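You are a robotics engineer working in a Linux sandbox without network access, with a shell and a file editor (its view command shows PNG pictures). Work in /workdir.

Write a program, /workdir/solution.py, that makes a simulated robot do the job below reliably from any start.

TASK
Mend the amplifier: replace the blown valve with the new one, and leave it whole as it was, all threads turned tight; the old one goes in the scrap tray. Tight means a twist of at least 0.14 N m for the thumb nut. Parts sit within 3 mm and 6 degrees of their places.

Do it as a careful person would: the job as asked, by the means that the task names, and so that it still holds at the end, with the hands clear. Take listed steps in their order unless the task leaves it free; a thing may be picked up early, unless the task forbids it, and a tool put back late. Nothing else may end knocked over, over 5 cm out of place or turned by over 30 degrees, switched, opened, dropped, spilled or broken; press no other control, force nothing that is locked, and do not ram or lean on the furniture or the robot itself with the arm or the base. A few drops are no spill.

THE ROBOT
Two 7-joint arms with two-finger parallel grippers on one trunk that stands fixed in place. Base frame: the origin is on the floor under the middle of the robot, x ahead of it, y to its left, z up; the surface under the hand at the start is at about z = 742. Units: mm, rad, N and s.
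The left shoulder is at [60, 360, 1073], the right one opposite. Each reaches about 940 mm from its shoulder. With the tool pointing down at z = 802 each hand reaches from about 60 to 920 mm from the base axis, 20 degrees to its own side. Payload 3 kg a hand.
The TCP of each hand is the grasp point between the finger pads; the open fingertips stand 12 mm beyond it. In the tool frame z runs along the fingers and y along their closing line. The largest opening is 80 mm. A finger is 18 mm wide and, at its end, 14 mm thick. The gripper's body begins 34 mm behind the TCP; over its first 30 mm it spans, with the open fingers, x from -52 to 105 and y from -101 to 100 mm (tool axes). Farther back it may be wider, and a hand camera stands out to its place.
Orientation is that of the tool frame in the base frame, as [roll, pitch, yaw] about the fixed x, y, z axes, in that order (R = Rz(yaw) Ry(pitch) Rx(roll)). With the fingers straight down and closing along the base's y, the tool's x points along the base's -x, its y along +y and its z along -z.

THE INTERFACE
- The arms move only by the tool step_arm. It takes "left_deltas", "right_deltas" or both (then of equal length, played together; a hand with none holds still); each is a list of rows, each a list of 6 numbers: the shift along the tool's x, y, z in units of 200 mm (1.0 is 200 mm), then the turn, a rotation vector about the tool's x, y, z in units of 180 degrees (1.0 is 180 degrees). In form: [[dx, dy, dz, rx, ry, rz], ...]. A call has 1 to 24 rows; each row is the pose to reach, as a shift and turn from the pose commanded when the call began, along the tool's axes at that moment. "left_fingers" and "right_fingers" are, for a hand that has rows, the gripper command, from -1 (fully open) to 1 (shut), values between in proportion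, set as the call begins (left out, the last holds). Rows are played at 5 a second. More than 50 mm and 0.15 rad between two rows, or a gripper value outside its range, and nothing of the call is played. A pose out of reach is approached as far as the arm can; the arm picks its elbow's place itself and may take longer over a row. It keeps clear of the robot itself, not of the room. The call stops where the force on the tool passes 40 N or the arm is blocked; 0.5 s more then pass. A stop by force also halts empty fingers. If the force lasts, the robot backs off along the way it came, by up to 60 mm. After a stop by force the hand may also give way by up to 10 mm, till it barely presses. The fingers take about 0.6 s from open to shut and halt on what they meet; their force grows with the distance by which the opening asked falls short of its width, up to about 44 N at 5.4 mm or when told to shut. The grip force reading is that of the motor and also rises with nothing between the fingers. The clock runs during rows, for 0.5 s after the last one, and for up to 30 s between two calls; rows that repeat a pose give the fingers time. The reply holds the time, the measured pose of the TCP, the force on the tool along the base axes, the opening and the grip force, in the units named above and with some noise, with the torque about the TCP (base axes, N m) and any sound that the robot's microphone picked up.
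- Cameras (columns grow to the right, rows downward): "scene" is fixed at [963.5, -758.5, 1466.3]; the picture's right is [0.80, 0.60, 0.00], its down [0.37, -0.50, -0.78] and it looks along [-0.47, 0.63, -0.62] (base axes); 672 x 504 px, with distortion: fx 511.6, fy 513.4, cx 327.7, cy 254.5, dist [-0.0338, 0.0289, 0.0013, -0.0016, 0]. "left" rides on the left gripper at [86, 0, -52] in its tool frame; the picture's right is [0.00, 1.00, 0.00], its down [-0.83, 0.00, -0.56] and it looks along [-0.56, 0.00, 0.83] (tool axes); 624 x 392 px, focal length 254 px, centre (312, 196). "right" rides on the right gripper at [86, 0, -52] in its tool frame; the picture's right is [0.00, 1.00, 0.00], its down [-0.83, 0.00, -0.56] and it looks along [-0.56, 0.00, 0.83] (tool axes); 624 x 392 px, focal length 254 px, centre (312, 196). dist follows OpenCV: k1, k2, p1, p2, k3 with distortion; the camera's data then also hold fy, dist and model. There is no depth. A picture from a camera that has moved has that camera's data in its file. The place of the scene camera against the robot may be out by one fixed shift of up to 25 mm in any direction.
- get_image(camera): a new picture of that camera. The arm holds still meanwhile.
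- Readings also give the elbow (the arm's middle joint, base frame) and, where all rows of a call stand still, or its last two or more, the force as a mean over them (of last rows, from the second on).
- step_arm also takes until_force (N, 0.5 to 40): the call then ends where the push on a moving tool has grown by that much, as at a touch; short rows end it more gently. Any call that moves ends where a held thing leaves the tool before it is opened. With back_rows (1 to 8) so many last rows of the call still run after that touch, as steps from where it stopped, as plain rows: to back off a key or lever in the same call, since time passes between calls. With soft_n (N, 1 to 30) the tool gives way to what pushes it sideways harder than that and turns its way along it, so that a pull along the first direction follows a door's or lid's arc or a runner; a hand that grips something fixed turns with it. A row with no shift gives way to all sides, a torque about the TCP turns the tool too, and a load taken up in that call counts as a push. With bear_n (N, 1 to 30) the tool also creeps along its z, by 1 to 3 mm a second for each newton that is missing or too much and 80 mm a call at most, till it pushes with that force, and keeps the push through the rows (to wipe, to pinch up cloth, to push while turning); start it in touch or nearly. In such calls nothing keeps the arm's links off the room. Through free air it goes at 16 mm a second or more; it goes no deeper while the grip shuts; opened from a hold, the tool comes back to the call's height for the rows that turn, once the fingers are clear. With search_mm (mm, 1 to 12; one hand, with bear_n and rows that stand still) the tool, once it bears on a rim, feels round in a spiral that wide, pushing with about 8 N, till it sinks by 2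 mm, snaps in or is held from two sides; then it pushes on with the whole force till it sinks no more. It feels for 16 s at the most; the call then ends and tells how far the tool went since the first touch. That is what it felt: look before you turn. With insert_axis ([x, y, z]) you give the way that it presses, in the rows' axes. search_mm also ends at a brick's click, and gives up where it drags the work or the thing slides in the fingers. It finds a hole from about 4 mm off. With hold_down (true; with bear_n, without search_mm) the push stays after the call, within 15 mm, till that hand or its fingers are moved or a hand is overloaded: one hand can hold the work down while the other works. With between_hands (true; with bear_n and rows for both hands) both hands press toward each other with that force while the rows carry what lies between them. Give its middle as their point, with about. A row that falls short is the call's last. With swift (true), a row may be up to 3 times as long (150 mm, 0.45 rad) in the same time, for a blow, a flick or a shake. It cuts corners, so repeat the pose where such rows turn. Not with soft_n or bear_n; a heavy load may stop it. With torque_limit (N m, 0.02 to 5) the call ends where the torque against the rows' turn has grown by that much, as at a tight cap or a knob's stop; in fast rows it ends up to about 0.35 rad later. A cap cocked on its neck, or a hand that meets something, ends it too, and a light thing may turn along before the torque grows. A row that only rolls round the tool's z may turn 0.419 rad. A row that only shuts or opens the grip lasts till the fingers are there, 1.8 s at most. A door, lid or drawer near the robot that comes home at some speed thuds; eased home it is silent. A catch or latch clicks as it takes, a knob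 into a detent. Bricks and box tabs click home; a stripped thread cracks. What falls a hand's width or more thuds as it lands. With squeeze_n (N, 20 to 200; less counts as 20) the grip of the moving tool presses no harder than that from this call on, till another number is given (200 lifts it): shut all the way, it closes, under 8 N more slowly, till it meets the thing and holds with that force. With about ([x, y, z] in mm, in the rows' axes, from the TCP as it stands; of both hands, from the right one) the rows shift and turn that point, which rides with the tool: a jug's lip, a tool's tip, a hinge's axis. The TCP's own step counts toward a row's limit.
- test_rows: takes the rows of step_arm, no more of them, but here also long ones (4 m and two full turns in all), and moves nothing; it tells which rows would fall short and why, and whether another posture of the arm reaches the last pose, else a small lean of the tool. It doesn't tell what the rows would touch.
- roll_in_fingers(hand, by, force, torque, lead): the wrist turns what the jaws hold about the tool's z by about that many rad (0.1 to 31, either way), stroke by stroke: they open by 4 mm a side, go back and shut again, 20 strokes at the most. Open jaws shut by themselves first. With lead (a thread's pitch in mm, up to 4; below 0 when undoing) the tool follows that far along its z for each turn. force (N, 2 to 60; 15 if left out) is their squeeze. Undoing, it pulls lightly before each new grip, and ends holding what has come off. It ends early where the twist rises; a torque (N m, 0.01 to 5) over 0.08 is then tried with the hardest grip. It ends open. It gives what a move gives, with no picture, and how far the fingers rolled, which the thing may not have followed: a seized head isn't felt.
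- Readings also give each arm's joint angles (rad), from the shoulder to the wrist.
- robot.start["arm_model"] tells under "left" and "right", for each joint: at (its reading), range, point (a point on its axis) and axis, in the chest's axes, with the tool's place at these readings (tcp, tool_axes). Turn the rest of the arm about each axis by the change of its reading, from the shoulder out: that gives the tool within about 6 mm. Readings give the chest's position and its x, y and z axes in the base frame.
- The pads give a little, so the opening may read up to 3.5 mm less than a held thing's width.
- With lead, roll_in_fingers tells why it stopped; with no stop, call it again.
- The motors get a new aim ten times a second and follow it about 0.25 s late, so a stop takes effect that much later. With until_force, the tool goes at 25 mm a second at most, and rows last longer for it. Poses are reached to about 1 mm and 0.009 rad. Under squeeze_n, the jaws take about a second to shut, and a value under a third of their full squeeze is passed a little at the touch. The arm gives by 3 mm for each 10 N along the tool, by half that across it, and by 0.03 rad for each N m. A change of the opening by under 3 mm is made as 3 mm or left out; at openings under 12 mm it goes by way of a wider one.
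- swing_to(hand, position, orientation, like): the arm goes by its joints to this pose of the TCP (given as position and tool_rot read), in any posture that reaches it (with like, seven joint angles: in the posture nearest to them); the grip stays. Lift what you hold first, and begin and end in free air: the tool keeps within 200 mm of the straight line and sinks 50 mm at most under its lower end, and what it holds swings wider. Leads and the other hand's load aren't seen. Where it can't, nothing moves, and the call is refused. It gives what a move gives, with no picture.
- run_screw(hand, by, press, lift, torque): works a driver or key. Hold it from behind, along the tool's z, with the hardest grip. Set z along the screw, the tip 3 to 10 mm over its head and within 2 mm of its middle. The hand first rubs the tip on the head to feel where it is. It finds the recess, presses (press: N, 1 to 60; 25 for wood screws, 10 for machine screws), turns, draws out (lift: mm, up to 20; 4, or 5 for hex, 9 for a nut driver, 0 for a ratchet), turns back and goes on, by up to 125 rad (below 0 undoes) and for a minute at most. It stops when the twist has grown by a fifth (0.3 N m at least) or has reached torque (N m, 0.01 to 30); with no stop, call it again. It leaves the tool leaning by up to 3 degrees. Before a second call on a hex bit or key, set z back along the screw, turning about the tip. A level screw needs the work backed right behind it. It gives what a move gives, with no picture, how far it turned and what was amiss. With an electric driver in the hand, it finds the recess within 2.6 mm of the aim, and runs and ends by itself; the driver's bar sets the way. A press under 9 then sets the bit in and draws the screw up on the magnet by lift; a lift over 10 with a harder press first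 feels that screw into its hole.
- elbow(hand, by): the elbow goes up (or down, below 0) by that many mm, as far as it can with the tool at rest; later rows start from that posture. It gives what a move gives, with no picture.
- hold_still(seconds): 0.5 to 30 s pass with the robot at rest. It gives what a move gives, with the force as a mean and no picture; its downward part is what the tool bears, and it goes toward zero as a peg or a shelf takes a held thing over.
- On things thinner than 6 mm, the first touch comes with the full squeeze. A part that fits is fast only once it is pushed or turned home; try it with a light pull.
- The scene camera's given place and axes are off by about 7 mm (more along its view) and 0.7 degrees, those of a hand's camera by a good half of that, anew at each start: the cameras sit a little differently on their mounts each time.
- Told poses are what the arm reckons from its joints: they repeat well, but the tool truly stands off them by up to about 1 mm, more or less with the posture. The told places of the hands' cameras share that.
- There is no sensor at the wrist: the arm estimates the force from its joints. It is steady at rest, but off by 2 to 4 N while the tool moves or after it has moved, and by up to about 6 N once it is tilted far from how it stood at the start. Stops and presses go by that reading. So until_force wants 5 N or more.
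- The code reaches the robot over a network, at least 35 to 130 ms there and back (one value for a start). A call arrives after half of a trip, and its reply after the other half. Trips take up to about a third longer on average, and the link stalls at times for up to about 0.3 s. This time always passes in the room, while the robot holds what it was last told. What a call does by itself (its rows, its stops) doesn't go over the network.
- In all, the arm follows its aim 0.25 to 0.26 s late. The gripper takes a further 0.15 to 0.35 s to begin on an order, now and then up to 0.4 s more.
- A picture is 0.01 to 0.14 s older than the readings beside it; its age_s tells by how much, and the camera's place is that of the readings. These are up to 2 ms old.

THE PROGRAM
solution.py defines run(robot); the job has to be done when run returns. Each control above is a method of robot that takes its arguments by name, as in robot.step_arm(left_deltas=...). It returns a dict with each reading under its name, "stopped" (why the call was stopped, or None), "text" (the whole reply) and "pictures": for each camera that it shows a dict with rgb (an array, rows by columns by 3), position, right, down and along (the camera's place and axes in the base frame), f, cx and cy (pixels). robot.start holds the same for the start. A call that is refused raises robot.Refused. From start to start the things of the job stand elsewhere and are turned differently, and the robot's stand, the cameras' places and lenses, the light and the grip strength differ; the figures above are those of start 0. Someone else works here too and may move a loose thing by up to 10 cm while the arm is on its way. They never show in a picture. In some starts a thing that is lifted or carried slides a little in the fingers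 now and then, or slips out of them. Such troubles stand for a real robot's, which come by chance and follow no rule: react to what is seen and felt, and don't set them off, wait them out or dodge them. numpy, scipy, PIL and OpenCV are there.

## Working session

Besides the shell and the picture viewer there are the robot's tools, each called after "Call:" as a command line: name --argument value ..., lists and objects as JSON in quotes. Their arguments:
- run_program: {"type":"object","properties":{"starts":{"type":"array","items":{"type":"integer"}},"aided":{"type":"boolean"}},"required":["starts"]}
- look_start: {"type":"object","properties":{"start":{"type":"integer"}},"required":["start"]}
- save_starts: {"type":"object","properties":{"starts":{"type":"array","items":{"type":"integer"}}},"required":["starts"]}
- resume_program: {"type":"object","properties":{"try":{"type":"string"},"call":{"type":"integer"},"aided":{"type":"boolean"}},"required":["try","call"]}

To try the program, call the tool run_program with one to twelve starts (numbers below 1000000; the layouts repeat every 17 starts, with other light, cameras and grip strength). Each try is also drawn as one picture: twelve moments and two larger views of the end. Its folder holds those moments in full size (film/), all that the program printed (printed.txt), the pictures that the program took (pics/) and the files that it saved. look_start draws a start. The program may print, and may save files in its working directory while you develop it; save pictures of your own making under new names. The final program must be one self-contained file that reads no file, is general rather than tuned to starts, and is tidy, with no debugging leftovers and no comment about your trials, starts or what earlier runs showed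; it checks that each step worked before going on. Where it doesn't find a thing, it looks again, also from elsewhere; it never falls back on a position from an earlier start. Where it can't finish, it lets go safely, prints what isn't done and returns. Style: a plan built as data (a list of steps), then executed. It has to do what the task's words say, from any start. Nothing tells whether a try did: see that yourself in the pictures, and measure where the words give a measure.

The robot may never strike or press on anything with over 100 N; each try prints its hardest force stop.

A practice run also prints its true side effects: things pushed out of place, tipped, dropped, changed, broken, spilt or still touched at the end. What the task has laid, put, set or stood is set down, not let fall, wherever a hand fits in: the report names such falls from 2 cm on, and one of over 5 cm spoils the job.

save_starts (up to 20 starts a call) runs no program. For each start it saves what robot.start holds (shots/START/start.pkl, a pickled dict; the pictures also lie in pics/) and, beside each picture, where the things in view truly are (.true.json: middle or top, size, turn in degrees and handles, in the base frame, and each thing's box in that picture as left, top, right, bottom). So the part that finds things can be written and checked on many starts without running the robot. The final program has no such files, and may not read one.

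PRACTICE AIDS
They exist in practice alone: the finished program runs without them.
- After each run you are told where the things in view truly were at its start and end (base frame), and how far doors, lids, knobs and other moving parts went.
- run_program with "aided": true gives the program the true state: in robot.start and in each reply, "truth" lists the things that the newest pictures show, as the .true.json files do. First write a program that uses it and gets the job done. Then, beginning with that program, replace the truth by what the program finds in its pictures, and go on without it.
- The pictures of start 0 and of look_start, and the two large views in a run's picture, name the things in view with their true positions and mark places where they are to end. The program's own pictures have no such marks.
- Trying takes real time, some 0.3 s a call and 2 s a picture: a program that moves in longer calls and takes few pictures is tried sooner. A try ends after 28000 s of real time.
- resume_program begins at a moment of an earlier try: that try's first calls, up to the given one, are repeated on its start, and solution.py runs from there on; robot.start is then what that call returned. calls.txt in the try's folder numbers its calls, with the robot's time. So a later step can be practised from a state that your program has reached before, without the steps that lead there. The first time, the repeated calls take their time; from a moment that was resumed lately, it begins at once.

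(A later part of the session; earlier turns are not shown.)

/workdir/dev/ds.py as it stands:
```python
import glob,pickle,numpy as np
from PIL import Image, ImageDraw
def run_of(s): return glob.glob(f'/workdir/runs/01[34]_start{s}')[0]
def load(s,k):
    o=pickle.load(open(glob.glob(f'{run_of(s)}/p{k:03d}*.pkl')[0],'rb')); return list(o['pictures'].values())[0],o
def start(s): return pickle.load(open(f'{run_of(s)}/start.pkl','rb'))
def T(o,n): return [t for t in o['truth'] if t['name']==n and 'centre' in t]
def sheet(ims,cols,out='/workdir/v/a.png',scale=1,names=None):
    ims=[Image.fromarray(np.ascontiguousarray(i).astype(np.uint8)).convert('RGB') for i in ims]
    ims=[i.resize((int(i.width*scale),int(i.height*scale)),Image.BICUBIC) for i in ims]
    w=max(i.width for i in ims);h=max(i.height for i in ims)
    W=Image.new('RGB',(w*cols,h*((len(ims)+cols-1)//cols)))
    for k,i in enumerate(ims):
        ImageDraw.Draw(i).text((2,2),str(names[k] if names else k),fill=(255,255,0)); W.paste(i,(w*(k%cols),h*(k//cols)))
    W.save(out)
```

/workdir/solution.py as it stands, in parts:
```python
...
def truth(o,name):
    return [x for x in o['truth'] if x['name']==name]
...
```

View /workdir/v/a.png

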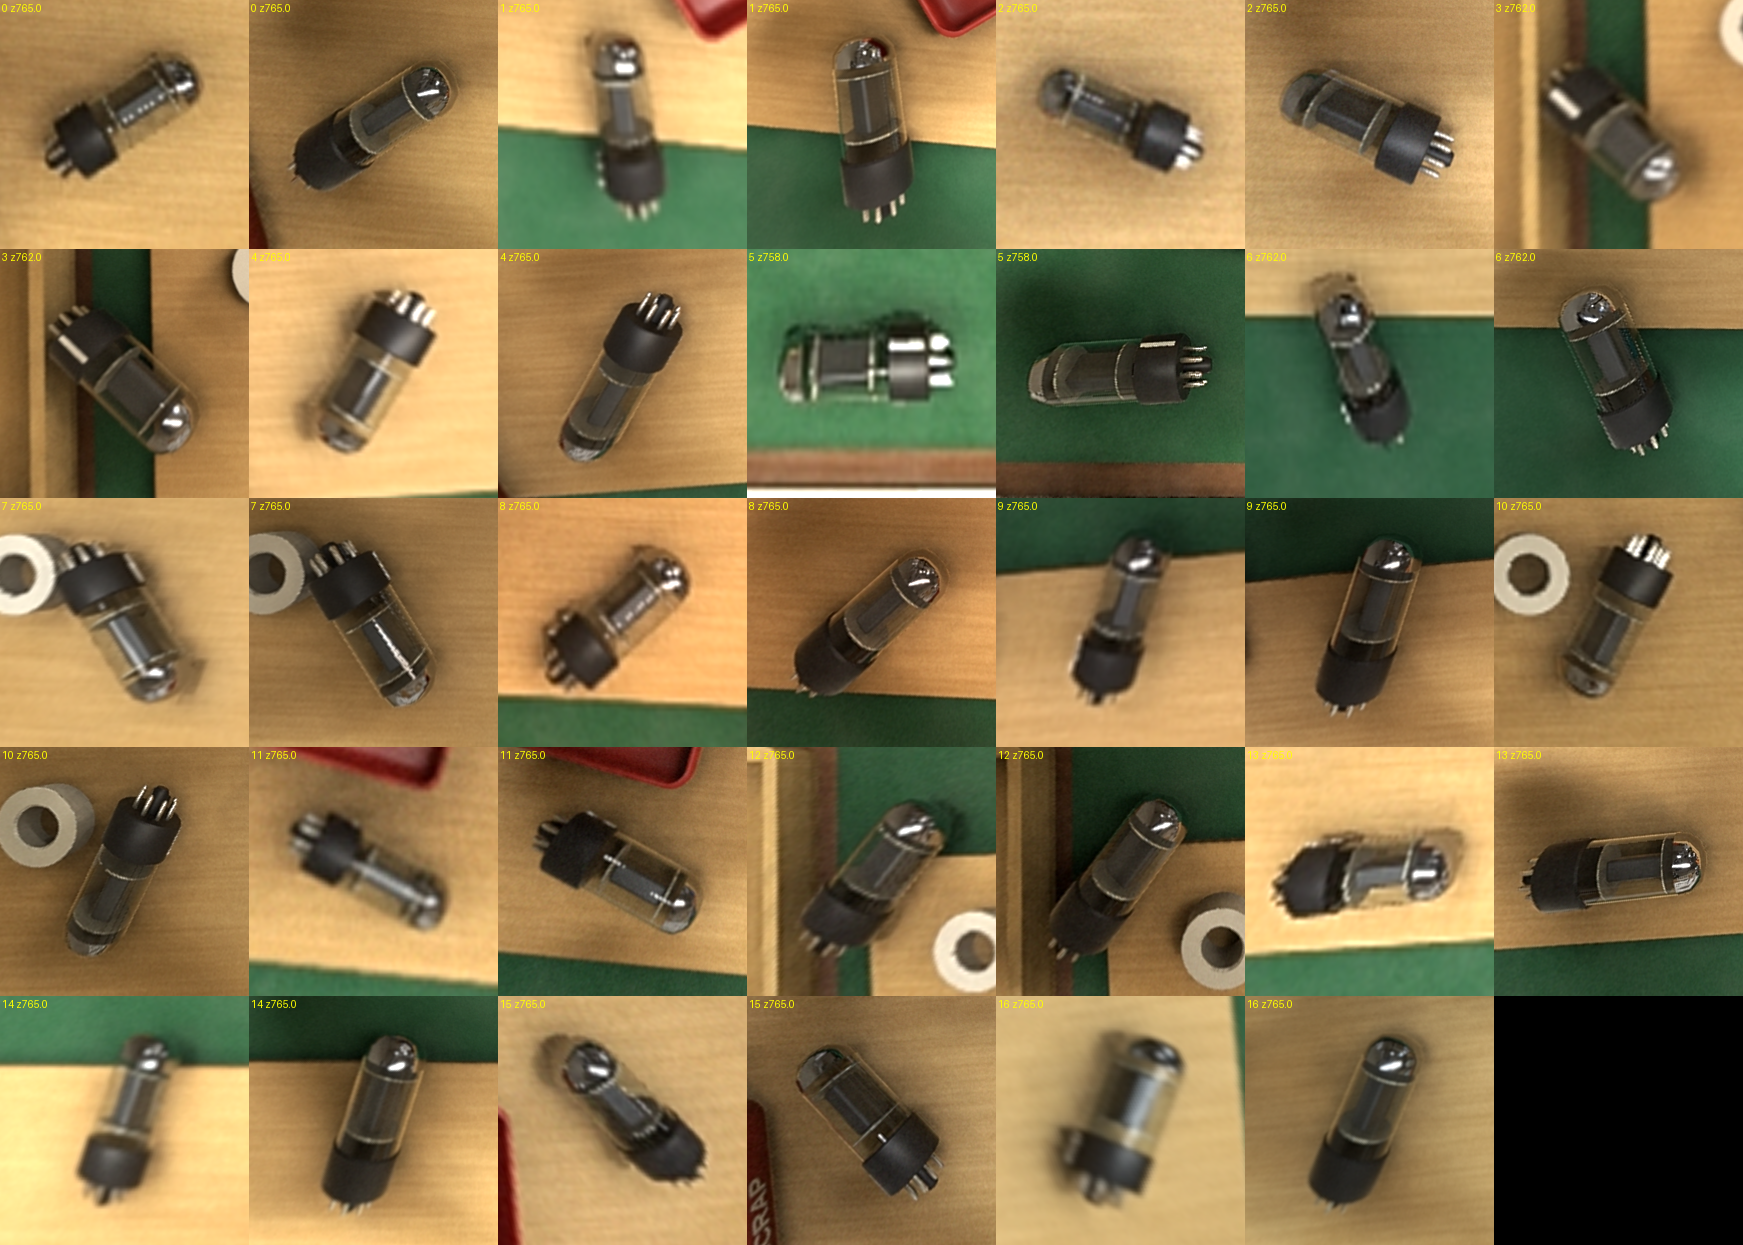

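```bash
cd /workdir
mkdir -p src; cat > src/a_base.py <<'E'
"""Replace the blown valve of the amplifier and put the amplifier together again.

Units are mm, rad, N and s in the robot's base frame. The steps of the job are listed in PLAN at the end of the file.
"""
import math
import re

import cv2
import numpy as np
from scipy.ndimage import map_coordinates
from scipy.optimize import least_squares
from scipy.spatial.transform import Rotation

X, Y, Z = np.eye(3)
FLAT = np.array([1.0, 1.0, 0.0])

# Heights of the working surfaces.
TABLE, MAT, BOARD = 740.0, 742.0, 750.0

# The amplifier. Its frame lies under the socket, with x along the cage's strap and the front towards -y.
CHASSIS, STRAP, NUT_TOP, CAGE_TOP = 795.5, 887.0, 900.0, 904.0
POST = 62.0
KEY_MARK = np.array([0.0, -32.8, CHASSIS])

# The loose parts. Places on a valve are measured along it from the tip of its spigot.
NUT_HEIGHT, CAGE_HEIGHT, VALVE_LENGTH = 13.0, 96.0, 89.0
BASE_RADIUS, GLASS_RADIUS, BASE_FROM, BASE_TO = 16.0, 14.5, 14.0, 34.0
SEATED = 797.0
TRAY_SIZE = np.array([120.0, 85.0, 24.0])


class Trouble(Exception):
    """A step did not work, and could not be put right."""


# ---------------------------------------------------------------------------------------------------- geometry

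def turn(vector):
    return Rotation.from_rotvec(vector).as_matrix()


def turn_of(matrix):
    return Rotation.from_matrix(matrix).as_rotvec()


def norm(vector):
    return np.linalg.norm(vector, axis=-1)


def unit(vector):
    return np.asarray(vector, float) / max(np.linalg.norm(vector), 1e-9)


def wrap(angle):
    return (angle + math.pi) % math.tau - math.pi


def heading(angle):
    return np.array([math.cos(angle), math.sin(angle), 0.0])


def bearing(vector):
    return math.atan2(vector[1], vector[0])


def level(point, z):
    return np.asarray(point, float) * FLAT + Z * z


def down(yaw, lean=0.0):
    """Tool axes with the fingers down and the camera looking towards yaw; a lean takes the wrist to the camera's side."""
    return turn(Z * yaw) @ turn(-Y * lean) @ np.diag([-1.0, 1.0, -1.0])


def grid(centre, half, cell, yaw=0.0):
    """Level points round a centre; the first index runs along yaw."""
    a, b = (np.arange(-round(h / cell), round(h / cell) + 1) * cell for h in np.broadcast_to(half, 2))
    return centre + a[:, None, None] * heading(yaw) + b[None, :, None] * heading(yaw + math.pi / 2)


def ramp(value, zero, one):
    return np.clip((value - zero) / (one - zero), 0, 1).astype(np.float32)


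class Place:
    """Where a thing stands and how it is turned about the vertical."""

    def __init__(self, point, yaw=0.0):
        self.point, self.yaw = np.asarray(point, float), float(yaw)

    def __call__(self, local):
        return self.point + np.asarray(local, float) @ turn(Z * self.yaw).T

    def local(self, point):
        return (np.asarray(point, float) - self.point) @ turn(Z * self.yaw)


E
cat > src/b_see.py <<'E'
# ---------------------------------------------------------------------------------------------------- pictures

class Camera:
    """A pinhole camera. fix is the shift and the turn, in its own axes, from its told place to its true one."""

    def __init__(self, data, fix):
        u, _, vt = np.linalg.svd(np.array([data["right"], data["down"], data["along"]], float).T)
        self.data = data
        self.axes = u @ vt @ turn(fix[3:])
        self.point = np.asarray(data["position"], float) + u @ vt @ fix[:3]
        self.focal, self.centre = data["f"], np.array([data["cx"], data["cy"]]) - 0.5

    def pixel(self, points):
        seen = (np.asarray(points, float) - self.point) @ self.axes
        return seen[..., :2] / np.maximum(seen[..., 2:], 1e-3) * self.focal + self.centre

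    def ray(self, pixel):
        return self.axes @ np.append((pixel - self.centre) / self.focal, 1.0)

    def slide(self, point, z):
        """The point at height z that shows in the same place of the picture."""
        return self.point + (point - self.point) * (z - self.point[2]) / (point[2] - self.point[2])

    def sample(self, image, points):
        pixel = np.clip(self.pixel(points), -9, 9999).astype(np.float32)
        return cv2.remap(image, pixel[..., 0], pixel[..., 1], cv2.INTER_LINEAR)


class View(Camera):
    """A picture, with maps (0 to 1) of the materials that it shows."""

    def __init__(self, data, fix):
        super().__init__(data, fix)
        self.rgb = data["rgb"].astype(np.float32)
        self.light = self.rgb.mean(2)
        r, g, b = cv2.split(np.log(cv2.GaussianBlur(self.rgb, (0, 0), 0.8) + 4))
        warm, yellow = r - g, g - b
        self.green = ramp(warm, -0.15, -0.3) * ramp(yellow, 0.1, 0.2)
        self.red = ramp(warm - yellow, 0.3, 0.5)
        self.brass = ramp(yellow - warm, 0.33, 0.55) * ramp(warm, 0.0, 0.15)
        self.grey = ramp(np.hypot(warm - 0.03, yellow - 0.07), 0.36, 0.14)
        self.plywood = ramp(yellow - warm, 0.02, 0.1) * ramp(warm, 0.04, 0.12) * ramp(yellow, 0.22, 0.32)
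        self.table = ramp(np.hypot(warm - 0.35, (yellow - 0.32) * 0.8), 0.2, 0.14)
        usual = np.median(self.light)
        self.dark = self.grey * ramp(self.light / usual, 1.3, 0.85)


def read(image, pixels):
    return map_coordinates(image, [pixels[..., 1], pixels[..., 0]], order=1, mode="nearest")


def best_fit(patch, pattern, mask=None):
    """Where in patch the pattern fits best (cells from the middle), and the correlation there."""
    score = cv2.matchTemplate(patch, pattern, cv2.TM_CCOEFF_NORMED, mask=mask)
    score = np.where(np.abs(score) <= 1.01, score, 0)
    i, j = np.unravel_index(score.argmax(), score.shape)
    if not (0 < i < score.shape[0] - 1 and 0 < j < score.shape[1] - 1):
        return np.zeros(3), 0.0
    di, dj = ((a - c) / (2 * (a - 2 * b + c) - 1e-9) for a, b, c in (score[i - 1:i + 2, j], score[i, j - 1:j + 2]))
    return np.array([i + di - score.shape[0] // 2, j + dj - score.shape[1] // 2, 0.0]), float(score[i, j])


def find_mark(view, place, mark, reach, cell=0.25, image=None):
    """Look round place for a mark (radius, drawing) on a level face. Gives its place and the correlation."""
    radius, drawing = mark
    x, y, _ = np.moveaxis(grid(0, radius, cell), -1, 0)
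    blur = 0.7 * norm(place.point - view.point) / view.focal / cell
    pattern = cv2.GaussianBlur(drawing(x, y).astype(np.float32), (0, 0), blur)
    patch = view.sample(view.light if image is None else image,
                        grid(place.point, round(radius / cell) * cell + reach, cell, place.yaw))
    shift, score = best_fit(patch, pattern, (np.hypot(x, y) <= radius).astype(np.float32))
    return Place(place(shift * cell), place.yaw), score


def find_solid(view, image, point, yaws, solid, reach, cell):
    """Look round point for the outline of a solid (half sizes, density) in a material map, at each of these turns."""
    half, density = solid
    best = Place(point), 0.0
    for yaw in yaws:
        place = Place(point, yaw)
        slant = place.local(view.point)
        slant = slant / slant[2]
        size = np.round((half[:2] + np.abs(slant[:2]) * half[2] + 6) / cell) * cell
        flat = grid(0, size, cell)
        layers = [density(*np.moveaxis(flat + slant * z, -1, 0)) for z in np.linspace(-half[2], half[2], 9)]
        pattern = cv2.GaussianBlur(np.max(layers, 0).astype(np.float32), (0, 0), 1.0)
        shift, score = best_fit(view.sample(image, grid(point, size + reach, cell, yaw)), pattern)
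        if score > best[1]:
            best = Place(place(shift * cell), yaw), score
    return best


DOTS = np.array([0 * X] + [13.0 * heading(math.pi / 8 + k * math.pi / 4) for k in range(8)])
ONE_DOT = 4.5, lambda x, y: np.hypot(x, y) > 2.25
ALL_DOTS = 19.0, lambda x, y: sum(np.hypot(x - a, y - b) < 2.25 for a, b, _ in DOTS) == 0
NUT_HOLE = 8.0, lambda x, y: np.hypot(x, y) > 3.0
TRIANGLE = 11.0, lambda x, y: (y > -3.67) & (np.abs(x) < (7.33 - y) / 2)


def valve_density(x, y, z):
    along, out = x + VALVE_LENGTH / 2, np.hypot(y, z)
    dome = np.hypot(np.maximum(along - (VALVE_LENGTH - GLASS_RADIUS), 0), out) < GLASS_RADIUS
    return np.max([0.6 * ((along > 2) & (along <= BASE_FROM) & (out < 9)),
                   1.0 * ((along > BASE_FROM) & (along <= BASE_TO) & (out < BASE_RADIUS)),
                   0.3 * ((along > BASE_TO) & dome),
                   0.9 * ((along > 39) & (along < 70) & (out < 8)),
                   0.8 * ((along > 73) & dome)], 0)


VALVE = np.array([VALVE_LENGTH / 2, BASE_RADIUS, BASE_RADIUS]), valve_density
TRAY = TRAY_SIZE / 2, lambda x, y, z: np.hypot(np.maximum(np.abs(x) - 50, 0), np.maximum(np.abs(y) - 32.5, 0)) < 10
NUT = np.array([11.0, 11.0, 4.5]), lambda x, y, z: (np.hypot(x, y) < 11) * 1.0


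def peaks(image, radius, count):
    """The cells of the strongest blobs of about this radius."""
    image = cv2.GaussianBlur(image, (0, 0), radius / 1.5)
    for _ in range(count):
        cell = np.unravel_index(image.argmax(), image.shape)
        if image[cell] < 0.15:
            return
        yield cell
        cv2.circle(image, (int(cell[1]), int(cell[0])), int(2 * radius), 0, -1)


def pad_edges():
    """Points on the outline of the two open finger pads in the tool frame, with each edge's direction and outer side."""
    near, far, root, tip, back = 7.1, -12.7, -3.4, 11.1, 51.0
    edges = (([near, 44, tip], [near, back - 1.5, tip], Z), ([near, back, tip - 3], [near, back, root + 3], Y),
             ([near - 3, back, root], [far + 3, back, root], Y), ([far, back - 1.5, root], [far, 44, root], -X))
    rows = []
    for side in (1, -1):
        for edge in edges:
            a, b, outward = np.array(edge) * [1, side, 1]
            rows += [(a + (b - a) * t, unit(b - a), outward) for t in np.linspace(0, 1, 6)]
    return np.moveaxis(np.array(rows), 1, 0)


class PadFit:
    """What a picture of the open fingers tells about the place of the hand's camera."""

    def __init__(self, mount):
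        self.mount = mount
        self.points, along, outward = pad_edges()
        view = View(mount, np.zeros(6))
        middle = view.pixel(self.points)
        tangent = view.pixel(self.points + along) - middle
        across = tangent[:, ::-1] * [1, -1] / norm(tangent)[:, None]
        self.across = across * np.sign(((view.pixel(self.points + outward) - middle) * across).sum(1))[:, None]
        shift, image = np.zeros(3), np.log(view.light + 8)
        for span, step, gap in ((16, 1.0, 2.5), (1, 0.25, 1.5)):
            line = np.arange(-span, span + step / 2, step)
            shifts = shift + np.stack(np.meshgrid(line, line, line), -1).reshape(-1, 3)
            pixels, side = view.pixel(self.points[::2] - (shifts @ view.axes.T)[:, None]), self.across[::2] * gap
            score = np.clip(read(image, pixels + side) - read(image, pixels - side), -0.3, 0.6).mean(1)
            shift = shifts[score.argmax()]
        self.score, self.fix = score.max(), np.r_[shift, 0, 0, 0]
        pixels, steps = view.pixel(self.points - view.axes @ shift), np.arange(-3.5, 3.6, 0.25)
        profile = read(view.light, pixels[:, None] + steps[:, None] * self.across[:, None])
        rise = np.maximum(np.diff(profile), 0) ** 2
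        self.pixels = pixels + self.across * (rise @ (steps[1:] - 0.125) / (rise.sum(1) + 1e-9))[:, None]
        self.clear = profile[:, -1] > profile[:, 0] * 1.3
        self.fix = least_squares(self.misfit, self.fix, loss="soft_l1", x_scale="jac").x

    def misfit(self, fix):
        off = ((Camera(self.mount, fix).pixel(self.points) - self.pixels) * self.across).sum(1)
        return np.r_[off * self.clear / 1.2, fix / [4, 4, 4, 0.006, 0.006, 0.006]]


def find_amp(view):
    """The amplifier's rough place, from its brass posts, grey deck, dark transformers and key mark; or None."""
    cell, margin, centre, half = 3.0, 70, np.array([760.0, view.point[1], 0.0]), np.array([240.0, 450.0])

    def layer(image, z):
        return view.sample(image, grid(level(centre, z), half + margin * cell, cell))

    posts = np.mean([layer(view.brass, z) for z in (820, 835, 850, 865)], 0)
    posts -= cv2.blur(posts, (13, 13))
    clues = [(posts, 2.0, [(POST, 0), (-POST, 0)]),
             (layer(view.grey, CHASSIS), 1.0, [(x, -56) for x in (-50, -10, 30, 72)] + [(72, -20), (-30, -30)]),
             (layer(view.dark, 845), 0.5, [(-150, 25), (-150, -35)]),
             (layer(view.grey, CHASSIS), -0.5, [(105, -50), (105, 0), (105, 40)])]
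    found = []
    for yaw in np.radians(np.arange(-180, 1, 3)):
        total = 0
        for image, weight, spots in clues:
            for spot in spots:
                i, j = margin + np.round(turn(Z * yaw)[:2, :2] @ spot / cell).astype(int)
                total = total + weight / len(spots) * image[i:i - 2 * margin, j:j - 2 * margin]
        cells = np.unravel_index(total.argmax(), total.shape)
        found.append((total.max(), Place(centre + np.r_[np.array(cells) * cell - half, 0], yaw)))
    for score, amp in sorted(found, key=lambda item: -item[0])[:5]:
        if score > 1.2 and find_mark(view, Place(amp(KEY_MARK), amp.yaw), TRIANGLE, 12, 0.5)[1] > 0.65:
            return amp
    return None


def find_dots(view, place, reach):
    """The dots on the cage's top near place, allowing for a camera that is nearer or farther than told."""
    tries = [find_mark(view, Place(view.slide(place.point, place.point[2] + up), place.yaw), ALL_DOTS, reach, 0.5)
             for up in (0, -4, 4)]
    return max(tries, key=lambda item: item[1])


def amp_sightings(view, amp):
    """Pairs of a point of the closed amplifier and its pixel."""
    top, score = find_dots(view, Place(amp(Z * CAGE_TOP), amp.yaw), 16)
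    if score < 0.7:
        return []
    marks = [(dot + Z * CAGE_TOP, ONE_DOT, 2, 0.75, view.light) for dot in DOTS]
    marks += [(X * side * POST + Z * NUT_TOP, NUT_HOLE, 8, 0.9, view.rgb[..., 0].copy()) for side in (1, -1)]
    marks += [(KEY_MARK, TRIANGLE, 8, 0.8, view.light)]
    pairs = []
    for point, mark, reach, least, image in marks:
        place, score = find_mark(view, Place(top(point - Z * CAGE_TOP), amp.yaw), mark, reach, image=image)
        if score > least:
            pairs.append((point, view.pixel(place.point)))
    return pairs


def fit_amp(sightings, amp, pads):
    """Fit the amplifier's place and the camera's fix to [(picture, pairs)]. Also gives the misfit in pixels."""
    def misfit(x):
        place = Place([x[6], x[7], 0], x[8])
        off = [Camera(data, x[:6]).pixel(place([p for p, _ in pairs])) - [q for _, q in pairs]
               for data, pairs in sightings]
        return np.r_[np.concatenate(off).ravel() / 0.4, pads.misfit(x[:6])]

    fit = least_squares(misfit, np.r_[pads.fix, amp.point[:2], amp.yaw], loss="soft_l1", x_scale="jac")
    count = 2 * sum(len(pairs) for _, pairs in sightings)
    return Place([*fit.x[6:8], 0], fit.x[8]), fit.x[:6], 0.4 * math.sqrt(np.mean(fit.fun[:count] ** 2))


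def search(view, image, z, radius, refine, least, near=None, within=1e4):
    """Try refine at the strongest blobs of a material map at height z. Gives the best place, or None."""
    cell = 3.0
    points = grid(level(view.point + view.axes[:, 2] * 250, z), 480, cell)
    seen = view.sample(image, points) * (1 if near is None else norm((points - near) * FLAT) < within)
    found = [refine(points[peak]) for peak in peaks(seen.astype(np.float32), radius / cell, 6)]
    return [place for place, score in sorted(found, key=lambda item: -item[1]) if score > least]


def fit_valve(view, point, reach=30):
    place, _ = find_solid(view, view.dark, point, np.radians(np.arange(0, 360, 12)), VALVE, reach, 2.0)
    return find_solid(view, view.dark, place.point, place.yaw + np.radians(np.arange(-10, 11, 2)), VALVE, 6, 1.0)


def fit_tray(view, point):
    place, _ = find_solid(view, view.red, point, np.radians(np.arange(0, 180, 10)), TRAY, 30, 2.0)
    return find_solid(view, view.red, place.point, place.yaw + np.radians(np.arange(-8, 9, 2)), TRAY, 6, 1.0)


E
cat > dev/t1.py <<'E'
exec(open('/workdir/src/a_base.py').read()+open('/workdir/src/b_see.py').read())
from ds import *
import time
np.set_printoptions(precision=2,suppress=True,linewidth=200)
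def mount(st,h):
    p=np.array(st[h+'_position']); R=Rotation.from_euler('xyz',st[h+'_tool_rot']).as_matrix(); c=st['pictures'][h]
    return dict(c,position=(c['position']-p)@R,right=c['right']@R,down=c['down']@R,along=c['along']@R)
if __name__=='__main__':
  for s in range(17):
    st=start(s); t0=time.time(); pf={h:PadFit(mount(st,h)) for h in('left','right')}; t1=time.time()
    cg=T(st,'valve cage')[0]; A='right' if 'right' in glob.glob(run_of(s)+'/p004*')[0] else 'left'
    amp=find_amp(View(load(s,1)[0],pf['left'].fix)); t2=time.time()
    if amp is None: print(s,'NO AMP'); continue
    e=lambda a:np.r_[a.point[:2]-cg['centre'][:2],math.degrees(a.yaw)-cg['yaw']]
    si=[(load(s,k)[0],amp_sightings(View(load(s,k)[0],pf[A].fix),amp)) for k in (4,5,6)]
    a2,fix,rms=fit_amp(si,amp,pf[A]); t3=time.time()
    print(s,'pad %.2f %.2f'%(pf['left'].score,pf['right'].score),'coarse',e(amp),'fine',e(a2),[len(p) for _,p in si],'rms %.2f'%rms,(fix-pf[A].fix)*[1,1,1,57,57,57],'t %.1f %.1f %.1f'%(t1-t0,t2-t1,t3-t2))
E
cd dev; python3 t1.py
```

```text
0 pad 0.60 0.60 coarse [-14.     0.19   2.  ] fine [-1.31 -0.65 -0.45] [10, 12, 12] rms 0.37 [ 1.2  -0.04  0.04  0.   -0.58  0.45] t 0.3 0.1 0.2
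1 pad 0.60 0.60 coarse [-2.   -0.21  3.  ] fine [-1.01  0.01 -0.23] [10, 12, 12] rms 0.17 [ 1.09  0.3   0.05  0.09 -0.48  0.27] t 0.2 0.1 0.2
2 pad 0.60 0.60 coarse [-6.    3.18  5.  ] fine [-0.57 -0.34  0.76] [10, 12, 12] rms 0.23 [-0.65  0.57 -0.09  0.36  0.32 -0.2 ] t 0.2 0.1 0.2
3 pad 0.60 0.60 coarse [-11.    -1.31  -1.  ] fine [ 0.9  -0.36  0.21] [10, 12, 12] rms 0.44 [-0.22 -1.14  1.09 -0.95  0.06  0.11] t 0.2 0.1 0.2
4 pad 0.60 0.60 coarse [-5.   -0.62  5.  ] fine [-1.08  0.2   0.35] [10, 12, 12] rms 0.30 [-0.12  0.55 -0.34  0.45  0.07 -0.08] t 0.3 0.1 0.2
5 pad 0.55 0.60 coarse [-8.    2.76  0.  ] fine [-0.7  -0.51 -0.81] [10, 12, 12] rms 0.83 [-0.06  2.5  -1.03  1.54  0.01  0.16] t 0.2 0.1 0.2
6 pad 0.60 0.60 coarse [-5.  -3.5  4. ] fine [ 0.11  0.28 -0.61] [10, 12, 12] rms 0.39 [-0.12 -0.37  0.63 -0.45  0.03  0.1 ] t 0.2 0.1 0.2
7 pad 0.60 0.57 coarse [-12.    11.35   5.  ] fine [-0.31  0.18 -0.47] [10, 12, 12] rms 0.49 [ 1.27  0.22  0.27 -0.05 -0.59  0.41] t 0.2 0.1 0.2
8 pad 0.60 0.60 coarse [-10.    -2.85   6.  ] fine [-0.17 -1.31 -0.58] [10, 12, 12] rms 0.56 [ 0.99 -0.5   0.49 -0.43 -0.54  0.47] t 0.2 0.1 0.2
9 pad 0.60 0.60 coarse [-10.     9.66   4.  ] fine [-1.3  -0.16  0.01] [10, 12, 12] rms 0.24 [-0.27 -0.27  0.22 -0.15  0.11 -0.02] t 0.2 0.1 0.2
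10 pad 0.59 0.60 coarse [-6.   -5.67  4.  ] fine [ 1.44 -0.9  -0.04] [10, 12, 12] rms 0.53 [-0.26  0.88  0.13  0.45  0.13 -0.08] t 0.2 0.1 0.2
11 pad 0.59 0.59 coarse [-7.    7.48 -1.  ] fine [-0.25 -1.15  0.01] [10, 12, 12] rms 0.19 [-0.23  0.49  0.23  0.2   0.09  0.02] t 0.2 0.1 0.2
12 pad 0.60 0.60 coarse [-4.   -0.07  0.  ] fine [ 0.12  0.44 -0.05] [10, 12, 12] rms 0.23 [ 0.65  0.87 -0.08  0.47 -0.26  0.09] t 0.3 0.1 0.2Traceback (most recent call last):
  File "/workdir/dev/t1.py", line 16, in <module>
    a2,fix,rms=fit_amp(si,amp,pf[A]); t3=time.time()
               ~~~~~~~^^^^^^^^^^^^^^
  File "<string>", line 326, in fit_amp
    return func(*args, **kwargs)
    vector_fun = VectorFunction(
        fun_wrapped,
    ...<6 lines>...
        workers=workers
    )
    self._update_fun()
    ~~~~~~~~~~~~~~~~^^
    self.f = self.fun_wrapped(xp_copy(self.x))
             ~~~~~~~~~~~~~~~~^^^^^^^^^^^^^^^^^
    return np.atleast_1d(self.fun(x))
                         ~~~~~~~~^^^
    return self.f(x, *self.args, **self.kwargs)
           ~~~~~~^^^^^^^^^^^^^^^^^^^^^^^^^^^^^^
  File "<string>", line 322, in misfit
  File "<string>", line 92, in __call__
ValueError: matmul: Input operand 1 has a mismatch in its core dimension 0, with gufunc signature (n?,k),(k,m?)->(n?,m?) (size 3 is different from 0)
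```

```bash
cd /workdir; python3 - <<'E'
s=open('src/b_see.py').read()
old=s[s.index("    for score, amp in sorted(found, key=lambda item: -item[0])[:5]:"):s.index("def find_dots")]
new='''    for score, amp in sorted(found, key=lambda item: -item[0])[:5]:
        mark, likeness = find_mark(view, Place(amp(KEY_MARK), amp.yaw), TRIANGLE, 20, 0.5)
        if score > 1.2 and likeness > 0.65:
            turned = [Place(Place(mark.point, amp.yaw + more)(-KEY_MARK), amp.yaw + more)
                      for more in np.radians(np.arange(-12, 12.1, 0.5))]
            shafts = np.array([[side * POST, 0, z] for side in (1, -1) for z in range(805, 880, 5)])
            brass = cv2.GaussianBlur(view.brass, (0, 0), 2)
            return max(turned, key=lambda place: read(brass, view.pixel(place(shafts))).mean())
    return None


'''
s=s.replace(old,new)
s=s.replace("for data, pairs in sightings]\n        return","for data, pairs in sightings if pairs]\n        return")
open('src/b_see.py','w').write(s)
E
cd dev; python3 t1.py | cut -c1-110
cat > t2.py <<'E'
from t1 import *
ims=[];names=[]
for s in range(17):
    st=start(s); pf=PadFit(mount(st,'right')); tv=np.array(T(st,'new valve')[0]['centre']); line=f'{s}'
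    tt=[t for k in range(4) for t in T(load(s,k)[1],'scrap tray')][0]
    for k in (0,3,7,8):
        v=View(load(s,k)[0],pf.fix); t0=time.time(); sc=[]
        def f(p):
            r=fit_valve(v,p); sc.append(round(r[1],2)); return r
        r=search(v,v.dark,tv[2],20,f,.5,near=np.array([470,-400,0]),within=430)
        line+=f' | {sorted(sc)[::-1][:2]} '+(str(np.r_[(r[0].point-tv)[:2],math.degrees(r[0].yaw)].round(1)) if r else '--')
        if k==7 and r: ims.append(np.clip(v.sample(v.rgb,grid(r[0].point,(55,30),.5,r[0].yaw))*1.2,0,255)); names.append(s)
    for k in (0,3):
        v=View(load(s,k)[0],pf.fix); sc=[]
        def f(p):
            r=fit_tray(v,p); sc.append(round(r[1],2)); return r
        r=search(v,v.red,tt['centre'][2],40,f,.6)
        line+=f' T{sorted(sc)[::-1][:2]} '+(str(np.r_[(r[0].point-tt['centre'])[:2],(math.degrees(r[0].yaw)-tt['yaw']+90)%180-90].round(0)) if r else '--')
    print(line)
sheet(ims,9,names=names)
E
time python3 t2.py
```

```text
0 pad 0.60 0.60 coarse [-2.09 -0.5   0.5 ] fine [-1.31 -0.65 -0.45] [10, 12, 12] rms 0.37 [ 1.2  -0.04  0.04  
1 pad 0.60 0.60 coarse [ 0.34  1.86 -0.  ] fine [-1.01  0.01 -0.24] [10, 12, 12] rms 0.18 [ 1.09  0.3   0.05  
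2 pad 0.60 0.60 coarse [ 0.73 -0.88  0.5 ] fine [-0.57 -0.34  0.76] [10, 12, 12] rms 0.23 [-0.64  0.57 -0.1   
3 pad 0.60 0.60 coarse [-2.55 -2.76 -0.  ] fine [ 0.9  -0.36  0.22] [10, 12, 12] rms 0.44 [-0.22 -1.14  1.09 -
4 pad 0.60 0.60 coarse [-0.68  0.23  0.  ] fine [-1.08  0.19  0.35] [10, 12, 12] rms 0.30 [-0.12  0.55 -0.34  
5 pad 0.55 0.60 coarse [ 0.21 -1.88 -1.  ] fine [-0.7  -0.51 -0.81] [10, 12, 12] rms 0.83 [-0.05  2.51 -1.03  
6 pad 0.60 0.60 coarse [-0.52 -1.11 -1.  ] fine [ 0.11  0.28 -0.62] [10, 12, 12] rms 0.39 [-0.11 -0.38  0.63 -
7 pad 0.60 0.57 coarse [-2.67  0.28  0.5 ] fine [-0.31  0.18 -0.47] [10, 12, 12] rms 0.49 [ 1.29  0.22  0.27 -
8 pad 0.60 0.60 coarse [-0.93 -1.35  0.5 ] fine [-0.17 -1.31 -0.59] [10, 12, 12] rms 0.56 [ 1.   -0.5   0.49 -
9 pad 0.60 0.60 coarse [ 1.09 -1.5  -0.  ] fine [-1.3  -0.17  0.  ] [10, 12, 12] rms 0.24 [-0.25 -0.27  0.22 -
10 pad 0.59 0.60 coarse [-0.07 -0.61 -0.5 ] fine [ 1.44 -0.9  -0.05] [10, 12, 12] rms 0.53 [-0.26  0.88  0.13 
11 pad 0.59 0.59 coarse [-2.56 -0.46  0.5 ] fine [-0.25 -1.15  0.02] [10, 12, 12] rms 0.19 [-0.23  0.49  0.23 
12 pad 0.60 0.60 coarse [-1.25 -1.7  -0.5 ] fine [ 0.12  0.44 -0.05] [10, 12, 12] rms 0.23 [ 0.67  0.87 -0.08 
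13 pad 0.60 0.60 coarse [-3.23  0.45  0.  ] fine [-0.84 -0.54 -0.16] [10, 12, 12] rms 0.25 [-0.4   0.17 -0.   
14 pad 0.60 0.60 coarse [ 1.15  0.93 -0.5 ] fine [ 0.68  0.74 -0.24] [10, 12, 12] rms 0.31 [-0.63  0.81  0.36 
15 pad 0.60 0.60 coarse [-2.09  1.26  0.5 ] fine [-0.67  0.7   0.86] [10, 12, 12] rms 0.28 [-0.04 -0.14  0.12 
16 pad 0.60 0.60 coarse [ 0.65  0.01 -0.  ] fine [1.03 1.4  0.1 ] [10, 12, 11] rms 0.67 [-0.04 -0.29  0.61 -0.
0 | [0.75, 0.62] [ -3.   -3.1 120. ] | [0.74, 0.6] [ -2.5  -1.8 116. ] | [0.72, 0.65] [  -0.1 -390.9   36. ] | [0.75, 0.65] [ 25.7 189.8 256. ] T[0.85, 0.0] [-1. -4.  1.] T[0.84, 0.0] [-0. -0.  1.]
1 | [0.89, 0.66] [  3.6   0.3 188. ] | [0.88, 0.77] [  3.    1.6 186. ] | [0.84, 0.83] [  4.9  -0.5 188. ] | [0.82, 0.79] [ 16.9 192.2 258. ] T[0.9, 0.0] [0. 3. 1.] T[0.8, 0.0] [ 0.  6. -1.]
2 | [0.77, 0.61] [-116.5  289.1  260. ] | [0.6, 0.53] [301.9 273.2 228. ] | [0.73, 0.71] [196.4 -13.3 156. ] | [0.7, 0.66] [  7.3 193.   64. ] T[0.81, 0.0] [-1. -4.  1.] T[0.81, 0.0] [ 1. -0. -1.]
3 | [0.84, 0.68] [ 0.2 -3.  42. ] | [0.58, 0.56] [366.1 206.   94. ] | [0.79, 0.79] [192.9 -14.2 156. ] | [0.73, 0.71] [ 14.6 194.8 244. ] T[0.88, 0.0] [3. 5. 4.] T[0.78, 0.0] [ 3.  8. -2.]
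4 | [0.61, 0.61] [ 345.2 -201.6  176. ] | [0.74, 0.66] [ -4.4   4.5 330. ] | [0.76, 0.76] [  17.6 -373.3  230. ] | [0.8, 0.67] [ 25.2 193.  256. ] T[0.9, 0.0] [3. 2. 1.] T[0.85, 0.0] [ 2.  6. -1.]
5 | [0.8, 0.61] [ -5.3  -0.8 272. ] | [0.82, 0.69] [ -4.4   1.9 272. ] | [0.75, 0.68] [  20.2 -193.9  102. ] | [0.66, 0.66] [102.4 338.3 148. ] T[0.95, 0.0] [-2. -1.  0.] T[0.75, 0.07] [-2.  3. -2.]
6 | [0.84, 0.69] [ -3.7  -3.8 200. ] | [0.86, 0.55] [ -3.8  -4.2 200. ] | [0.74, 0.73] [  21.3 -178.5  110. ] | [0.84, 0.79] [  3.3   0.2 198. ] T[0.8, 0.0] [1. 1. 3.] T[0.75, 0.0] [2. 3. 1.]
7 | [0.74, 0.7] [-3.5 -3.3 28. ] | [0.55, 0.54] [426.2 377.3  98. ] | [0.71, 0.68] [-1.2 -0.6 32. ] | [0.83, 0.82] [  8.2 178.8  60. ] T[0.9, 0.0] [ 4. -1.  0.] T[0.91, 0.0] [4. 1. 0.]
8 | [0.61, 0.61] [280.7 -19.1  78. ] | [0.71, 0.58] [376.9  81.3 216. ] | [0.74, 0.7] [  17.4 -380.2   38. ] | [0.7, 0.7] [267.7  27.6  -2. ] T[0.76, 0.0] [ 4.  1. -1.] T[0.74, 0.0] [3. 1. 1.]
9 | [0.82, 0.82] [ -2.4  -1.1 162. ] | [0.83, 0.64] [ -0.3  -0.9 162. ] | [0.79, 0.79] [   9.5 -204.5  296. ] | [0.75, 0.7] [ 30.7 203.8 250. ] T[0.87, 0.0] [-2. -4. -2.] T[0.96, 0.0] [-1. -2.  0.]
10 | [0.65, 0.65] [  20.3 -439.3  178. ] | [0.55, 0.55] [ -11.7 -503.     6. ] | [0.84, 0.77] [   4.4 -186.6  296. ] | [0.77, 0.71] [ -1.3   0.7 332. ] T[0.84, 0.0] [-3.  4.  4.] T[0.24, 0.0] --
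11 | [0.82, 0.68] [-169.2  312.4  262. ] | [0.62, 0.62] [333.8 166.8 218. ] | [0.68, 0.65] [187.2  -9.2 156. ] | [0.79, 0.77] [  9.4 172.5 262. ] T[0.95, 0.0] [ 1. -2. -1.] T[0.84, 0.0] [ 2.  2. -1.]
12 | [0.87, 0.81] [  5.6  -2.6 142. ] | [0.86, 0.69] [  4.9  -3.  142. ] | [0.65, 0.65] [246.3 -19.4 182. ] | [0.83, 0.83] [-133.2   37.4  276. ] T[0.82, 0.0] [ 7. -1.  2.] T[0.8, 0.0] [6. 1. 0.]
13 | [0.84, 0.66] [ -0.2  -2.3 100. ] | [0.58, 0.58] [183.6 414.5  36. ] | [0.81, 0.68] [  2.1  -4.9 100. ] | [0.7, 0.7] [  0.7 382.7 326. ] T[0.88, 0.0] [ 1. -5. -3.] T[0.97, 0.0] [ 2. -1. -1.]
14 | [0.64, 0.61] [314.5 522.6  90. ] | [0.6, 0.57] [340.4 441.7  50. ] | [0.73, 0.71] [403.9  -1.9  26. ] | [0.65, 0.65] [-129.4    9.9  314. ] T[0.88, 0.0] [ 8. -1. -1.] T[0.86, 0.0] [7. 3. 1.]
15 | [0.67, 0.67] [-125.8 -610.8  180. ] | [0.65, 0.46] [ 354.2 -263.1  182. ] | [0.84, 0.84] [  13.7 -178.9  294. ] | [0.85, 0.85] [  3.2   3.1 222. ] T[0.84, 0.0] [ 0.  5. -1.] T[0.79, 0.0] [-1.  8. -1.]
16 | [0.64, 0.64] [-106.3 -696.3  170. ] | [0.62, 0.53] [  25.8 -705.4    4. ] | [0.88, 0.88] [  13.5 -180.5  298. ] | [0.8, 0.8] [  3.3  -1.  156. ] T[0.87, 0.0] [ 1.  2. -1.] T[0.81, 0.0] [ 3.  6. -3.]
real	1m8.212s
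user	1m6.985s
sys	0m1.003s
```

View /workdir/v/a.png

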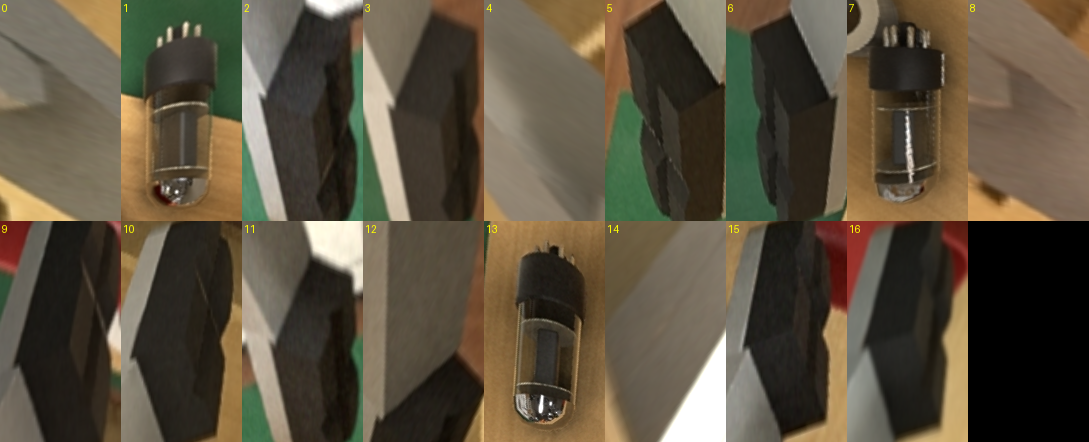

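```bash
cd /workdir; python3 - <<'E'
s=open('src/b_see.py').read()
old=s[s.index("        self.green = ramp"):s.index("def read(")]
new='''        self.open = np.ones_like(self.light)
        self.open[int(self.centre[1] + 0.21 * self.focal):] = 0  # the rows that the hand's own fingers stand in
        self.green = self.open * ramp(warm, -0.15, -0.3) * ramp(yellow, 0.1, 0.2)
        self.red = self.open * ramp(warm - yellow, 0.3, 0.5)
        self.plywood = self.open * ramp(yellow - warm, 0.02, 0.1) * ramp(warm, 0.04, 0.12) * ramp(yellow, 0.22, 0.32)
        self.table = self.open * ramp(np.hypot(warm - 0.35, (yellow - 0.32) * 0.8), 0.2, 0.14)
        self.brass = ramp(yellow - warm, 0.33, 0.55) * ramp(warm, 0.0, 0.15)
        self.grey = ramp(np.hypot(warm - 0.03, yellow - 0.07), 0.4, 0.14)
        self.dark = self.open * self.grey * ramp(self.light / np.median(self.light), 1.5, 0.95)


'''
s=s.replace(old,new)
old=s[s.index("def search("):s.index("def fit_valve")]
new='''def search(view, image, z, radius, fit, least, allowed):
    """Try fit at the strongest allowed blobs of a material map at height z. Gives the good places, best first."""
    cell = 3.0
    points = grid(level(view.point + view.axes[:, 2] * 250, z), 480, cell)
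    seen = (view.sample(image, points) * allowed(points)).astype(np.float32)
    found = [fit(view, points[peak]) for peak in peaks(seen, radius / cell, 4)]
    return [place for place, score in sorted(found, key=lambda item: -item[1]) if score > least and allowed(place.point)]


'''
s=s.replace(old,new)
s+='''class Sheet(Place):
    """A level rectangle, fitted round the cells of a map."""

    def __init__(self, points):
        middle, size, angle = cv2.minAreaRect(points[:, :2].astype(np.float32))
        super().__init__([*middle, 0], math.radians(angle))
        self.half = np.array(size) / 2

    def depth(self, points):
        """How far inside its edge the points lie."""
        return (self.half - np.abs(self.local(points)[..., :2])).min(-1)


class Bench:
    """The mat, the job board on it, and the room above the bench that pictures have shown to be empty."""

    CELL, MIDDLE, HALF = 3.0, np.array([540.0, -150.0, 0.0]), np.array([360.0, 840.0])

    def __init__(self, views):
        self.views = views
        self.points = grid(self.MIDDLE, self.HALF, self.CELL)
        green = self.blobs(self.seen("green", MAT), 150)
        if green.sum() < 3000:
            raise Trouble("I cannot see the mat")
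        self.mat = Sheet(self.points[green])
        plywood = self.blobs(self.seen("plywood", BOARD) & (self.mat.depth(self.points) > 3), 1500)
        self.board = Sheet(self.points[plywood]) if plywood.any() else None

    def seen(self, material, z):
        return np.max([view.sample(getattr(view, material), level(self.points, z)) for view in self.views], 0) > 0.5

    @staticmethod
    def blobs(mask, least):
        mask = cv2.morphologyEx(mask.astype(np.uint8), cv2.MORPH_OPEN, np.ones((4, 4), np.uint8), anchor=(-1, -1))
        _, labels, stats, _ = cv2.connectedComponentsWithStats(mask, connectivity=4)
        return (mask > 0) & (stats[labels, cv2.CC_STAT_AREA] >= least)

    def height(self, points):
        on_board = self.board is not None and self.board.depth(points) > 0
        return np.where(on_board, BOARD, np.where(self.mat.depth(points) > 0, MAT, TABLE))


'''
s=s.replace("np.ones((4, 4), np.uint8), anchor=(-1, -1))","np.ones((5, 5), np.uint8))")
open('src/b_see.py','w').write(s)
E
cd dev; cat > t2.py <<'E'
from t1 import *
ims=[];names=[]
for s in range(17):
    st=start(s); pf=PadFit(mount(st,'right')); pl=PadFit(mount(st,'left')); tv=np.array(T(st,'new valve')[0]['centre']); line=f'{s}'
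    tt=[t for k in range(4) for t in T(load(s,k)[1],'scrap tray')][0]; tb=[t for k in range(4) for t in T(load(s,k)[1],'plywood job board')][0]
    V=[View(load(s,k)[0],(pf if k in(0,3) else pl).fix) for k in range(4)]; b=Bench(V)
    line+=f' mat{(b.mat.half*2).round()} board{(b.board.half*2).round()}{(b.board.point-tb["centre"])[:2].round()}'
    for k in (0,7,8):
        v=View(load(s,k)[0],pf.fix); t0=time.time(); sc=[]
        def f(v,p):
            r=fit_valve(v,p); sc.append(round(r[1],2)); return r
        r=search(v,v.dark,tv[2],20,f,.5,lambda p:b.mat.depth(p)>-10)
        line+=f' | {sorted(sc)[::-1][:2]} '+(str(np.r_[(r[0].point-tv)[:2],math.degrees(r[0].yaw)].round(0)) if r else '--')
        if k==7 and r: ims.append(np.clip(v.sample(v.rgb,grid(r[0].point,(55,30),.5,r[0].yaw))*1.2,0,255)); names.append(s);ims.append(255*v.sample(v.dark,grid(r[0].point,(55,30),.5,r[0].yaw))); names.append(s)
    print(line)
sheet(ims,12,names=names)
E
time python3 t2.py
```

```text
0 mat[528. 387.] board[467. 212.][-4.  1.] | [0.79, 0.79] [ -3.  -3. 120.] | [0.85, 0.85] [  3.  -2. 124.] | [0.75, 0.75] [  1.  -1. 124.]
1 mat[525. 393.] board[465. 220.][3. 1.] | [0.92, 0.92] [  4.   0. 188.] | [0.86, 0.86] [  5.  -0. 188.] | [0.82, 0.82] [  5.   1. 188.]
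2 mat[525. 396.] board[466. 215.][-2.  1.] | [0.9, 0.9] [ -2.   1. 246.] | [0.93, 0.93] [  1.   0. 244.] | [0.87, 0.87] [  2.   4. 246.]
3 mat[528. 390.] board[214. 468.][ 0. -0.] | [0.86, 0.62] [ 0. -3. 42.] | [0.86, 0.75] [ 1. -2. 44.] | [0.75, 0.75] [ 3.  3. 50.]
4 mat[522. 396.] board[213. 463.][-3.  1.] | [0.83, 0.82] [ -2.   2. 332.] | [0.89, 0.88] [  3.  -1. 330.] | [0.77, 0.77] [ -1.   1. 330.]
5 mat[525. 396.] board[465. 212.][-3.  1.] | [0.83, 0.83] [ -5.  -1. 274.] | [0.9, 0.9] [  2.  -1. 276.] | [0.85, 0.85] [  1.   4. 274.]
6 mat[525. 435.] board[213. 462.][-4. -1.] | [0.87, 0.87] [ -4.  -4. 200.] | [0.91, 0.91] [  2.  -0. 204.] | [0.85, 0.85] [  3.   0. 198.]
7 mat[522. 390.] board[464. 211.][1. 2.] | [0.78, 0.77] [-3. -3. 30.] | [0.71, 0.7] [-1. -0. 32.] | [0.81, 0.81] [-0.  2. 32.]
8 mat[525. 393.] board[465. 213.][-0. -1.] | [0.7, 0.7] [  1.  -5. 130.] | [0.75, 0.75] [  4.  -3. 136.] | [0.63, 0.63] [  2.  -2. 134.]
9 mat[525. 438.] board[218. 464.][-3.  2.] | [0.85, 0.85] [ -2.  -1. 162.] | [0.83, 0.83] [  3.  -2. 164.] | [0.79, 0.79] [  3.   0. 164.]
10 mat[525. 393.] board[216. 464.][-2. -2.] | [0.82, 0.82] [ -4.   1. 332.] | [0.86, 0.86] [  1.  -1. 332.] | [0.82, 0.81] [ -1.   1. 332.]
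11 mat[528. 393.] board[468. 212.][-0.  1.] | [0.85, 0.85] [-1. -4. 58.] | [0.78, 0.78] [-0. -4. 58.] | [0.82, 0.82] [ 1. -1. 58.]
12 mat[525. 396.] board[213. 464.][1. 2.] | [0.89, 0.88] [  6.  -3. 144.] | [0.82, 0.81] [  6.  -3. 146.] | [0.74, 0.74] [  3.   1. 150.]
13 mat[387. 528.] board[211. 469.][-1.  4.] | [0.88, 0.88] [-0. -2. 96.] | [0.83, 0.83] [ 2. -5. 96.] | [0.85, 0.85] [ 3.  1. 94.]
14 mat[528. 435.] board[210. 468.][2. 1.] | [0.88, 0.88] [  4.  -2. 160.] | [0.87, 0.87] [  2.  -1. 164.] | [0.73, 0.73] [  3.  -0. 164.]
15 mat[393. 525.] board[215. 463.][-3.  0.] | [0.88, 0.88] [ -2.   4. 224.] | [0.85, 0.85] [  3.  -0. 222.] | [0.88, 0.88] [  3.   3. 224.]
16 mat[525. 435.] board[214. 464.][-1.  0.] | [0.83, 0.83] [ -0.  -4. 164.] | [0.9, 0.9] [  3.  -3. 158.] | [0.84, 0.84] [  3.  -1. 156.]
real	0m23.747s
user	0m23.173s
sys	0m0.837s
```

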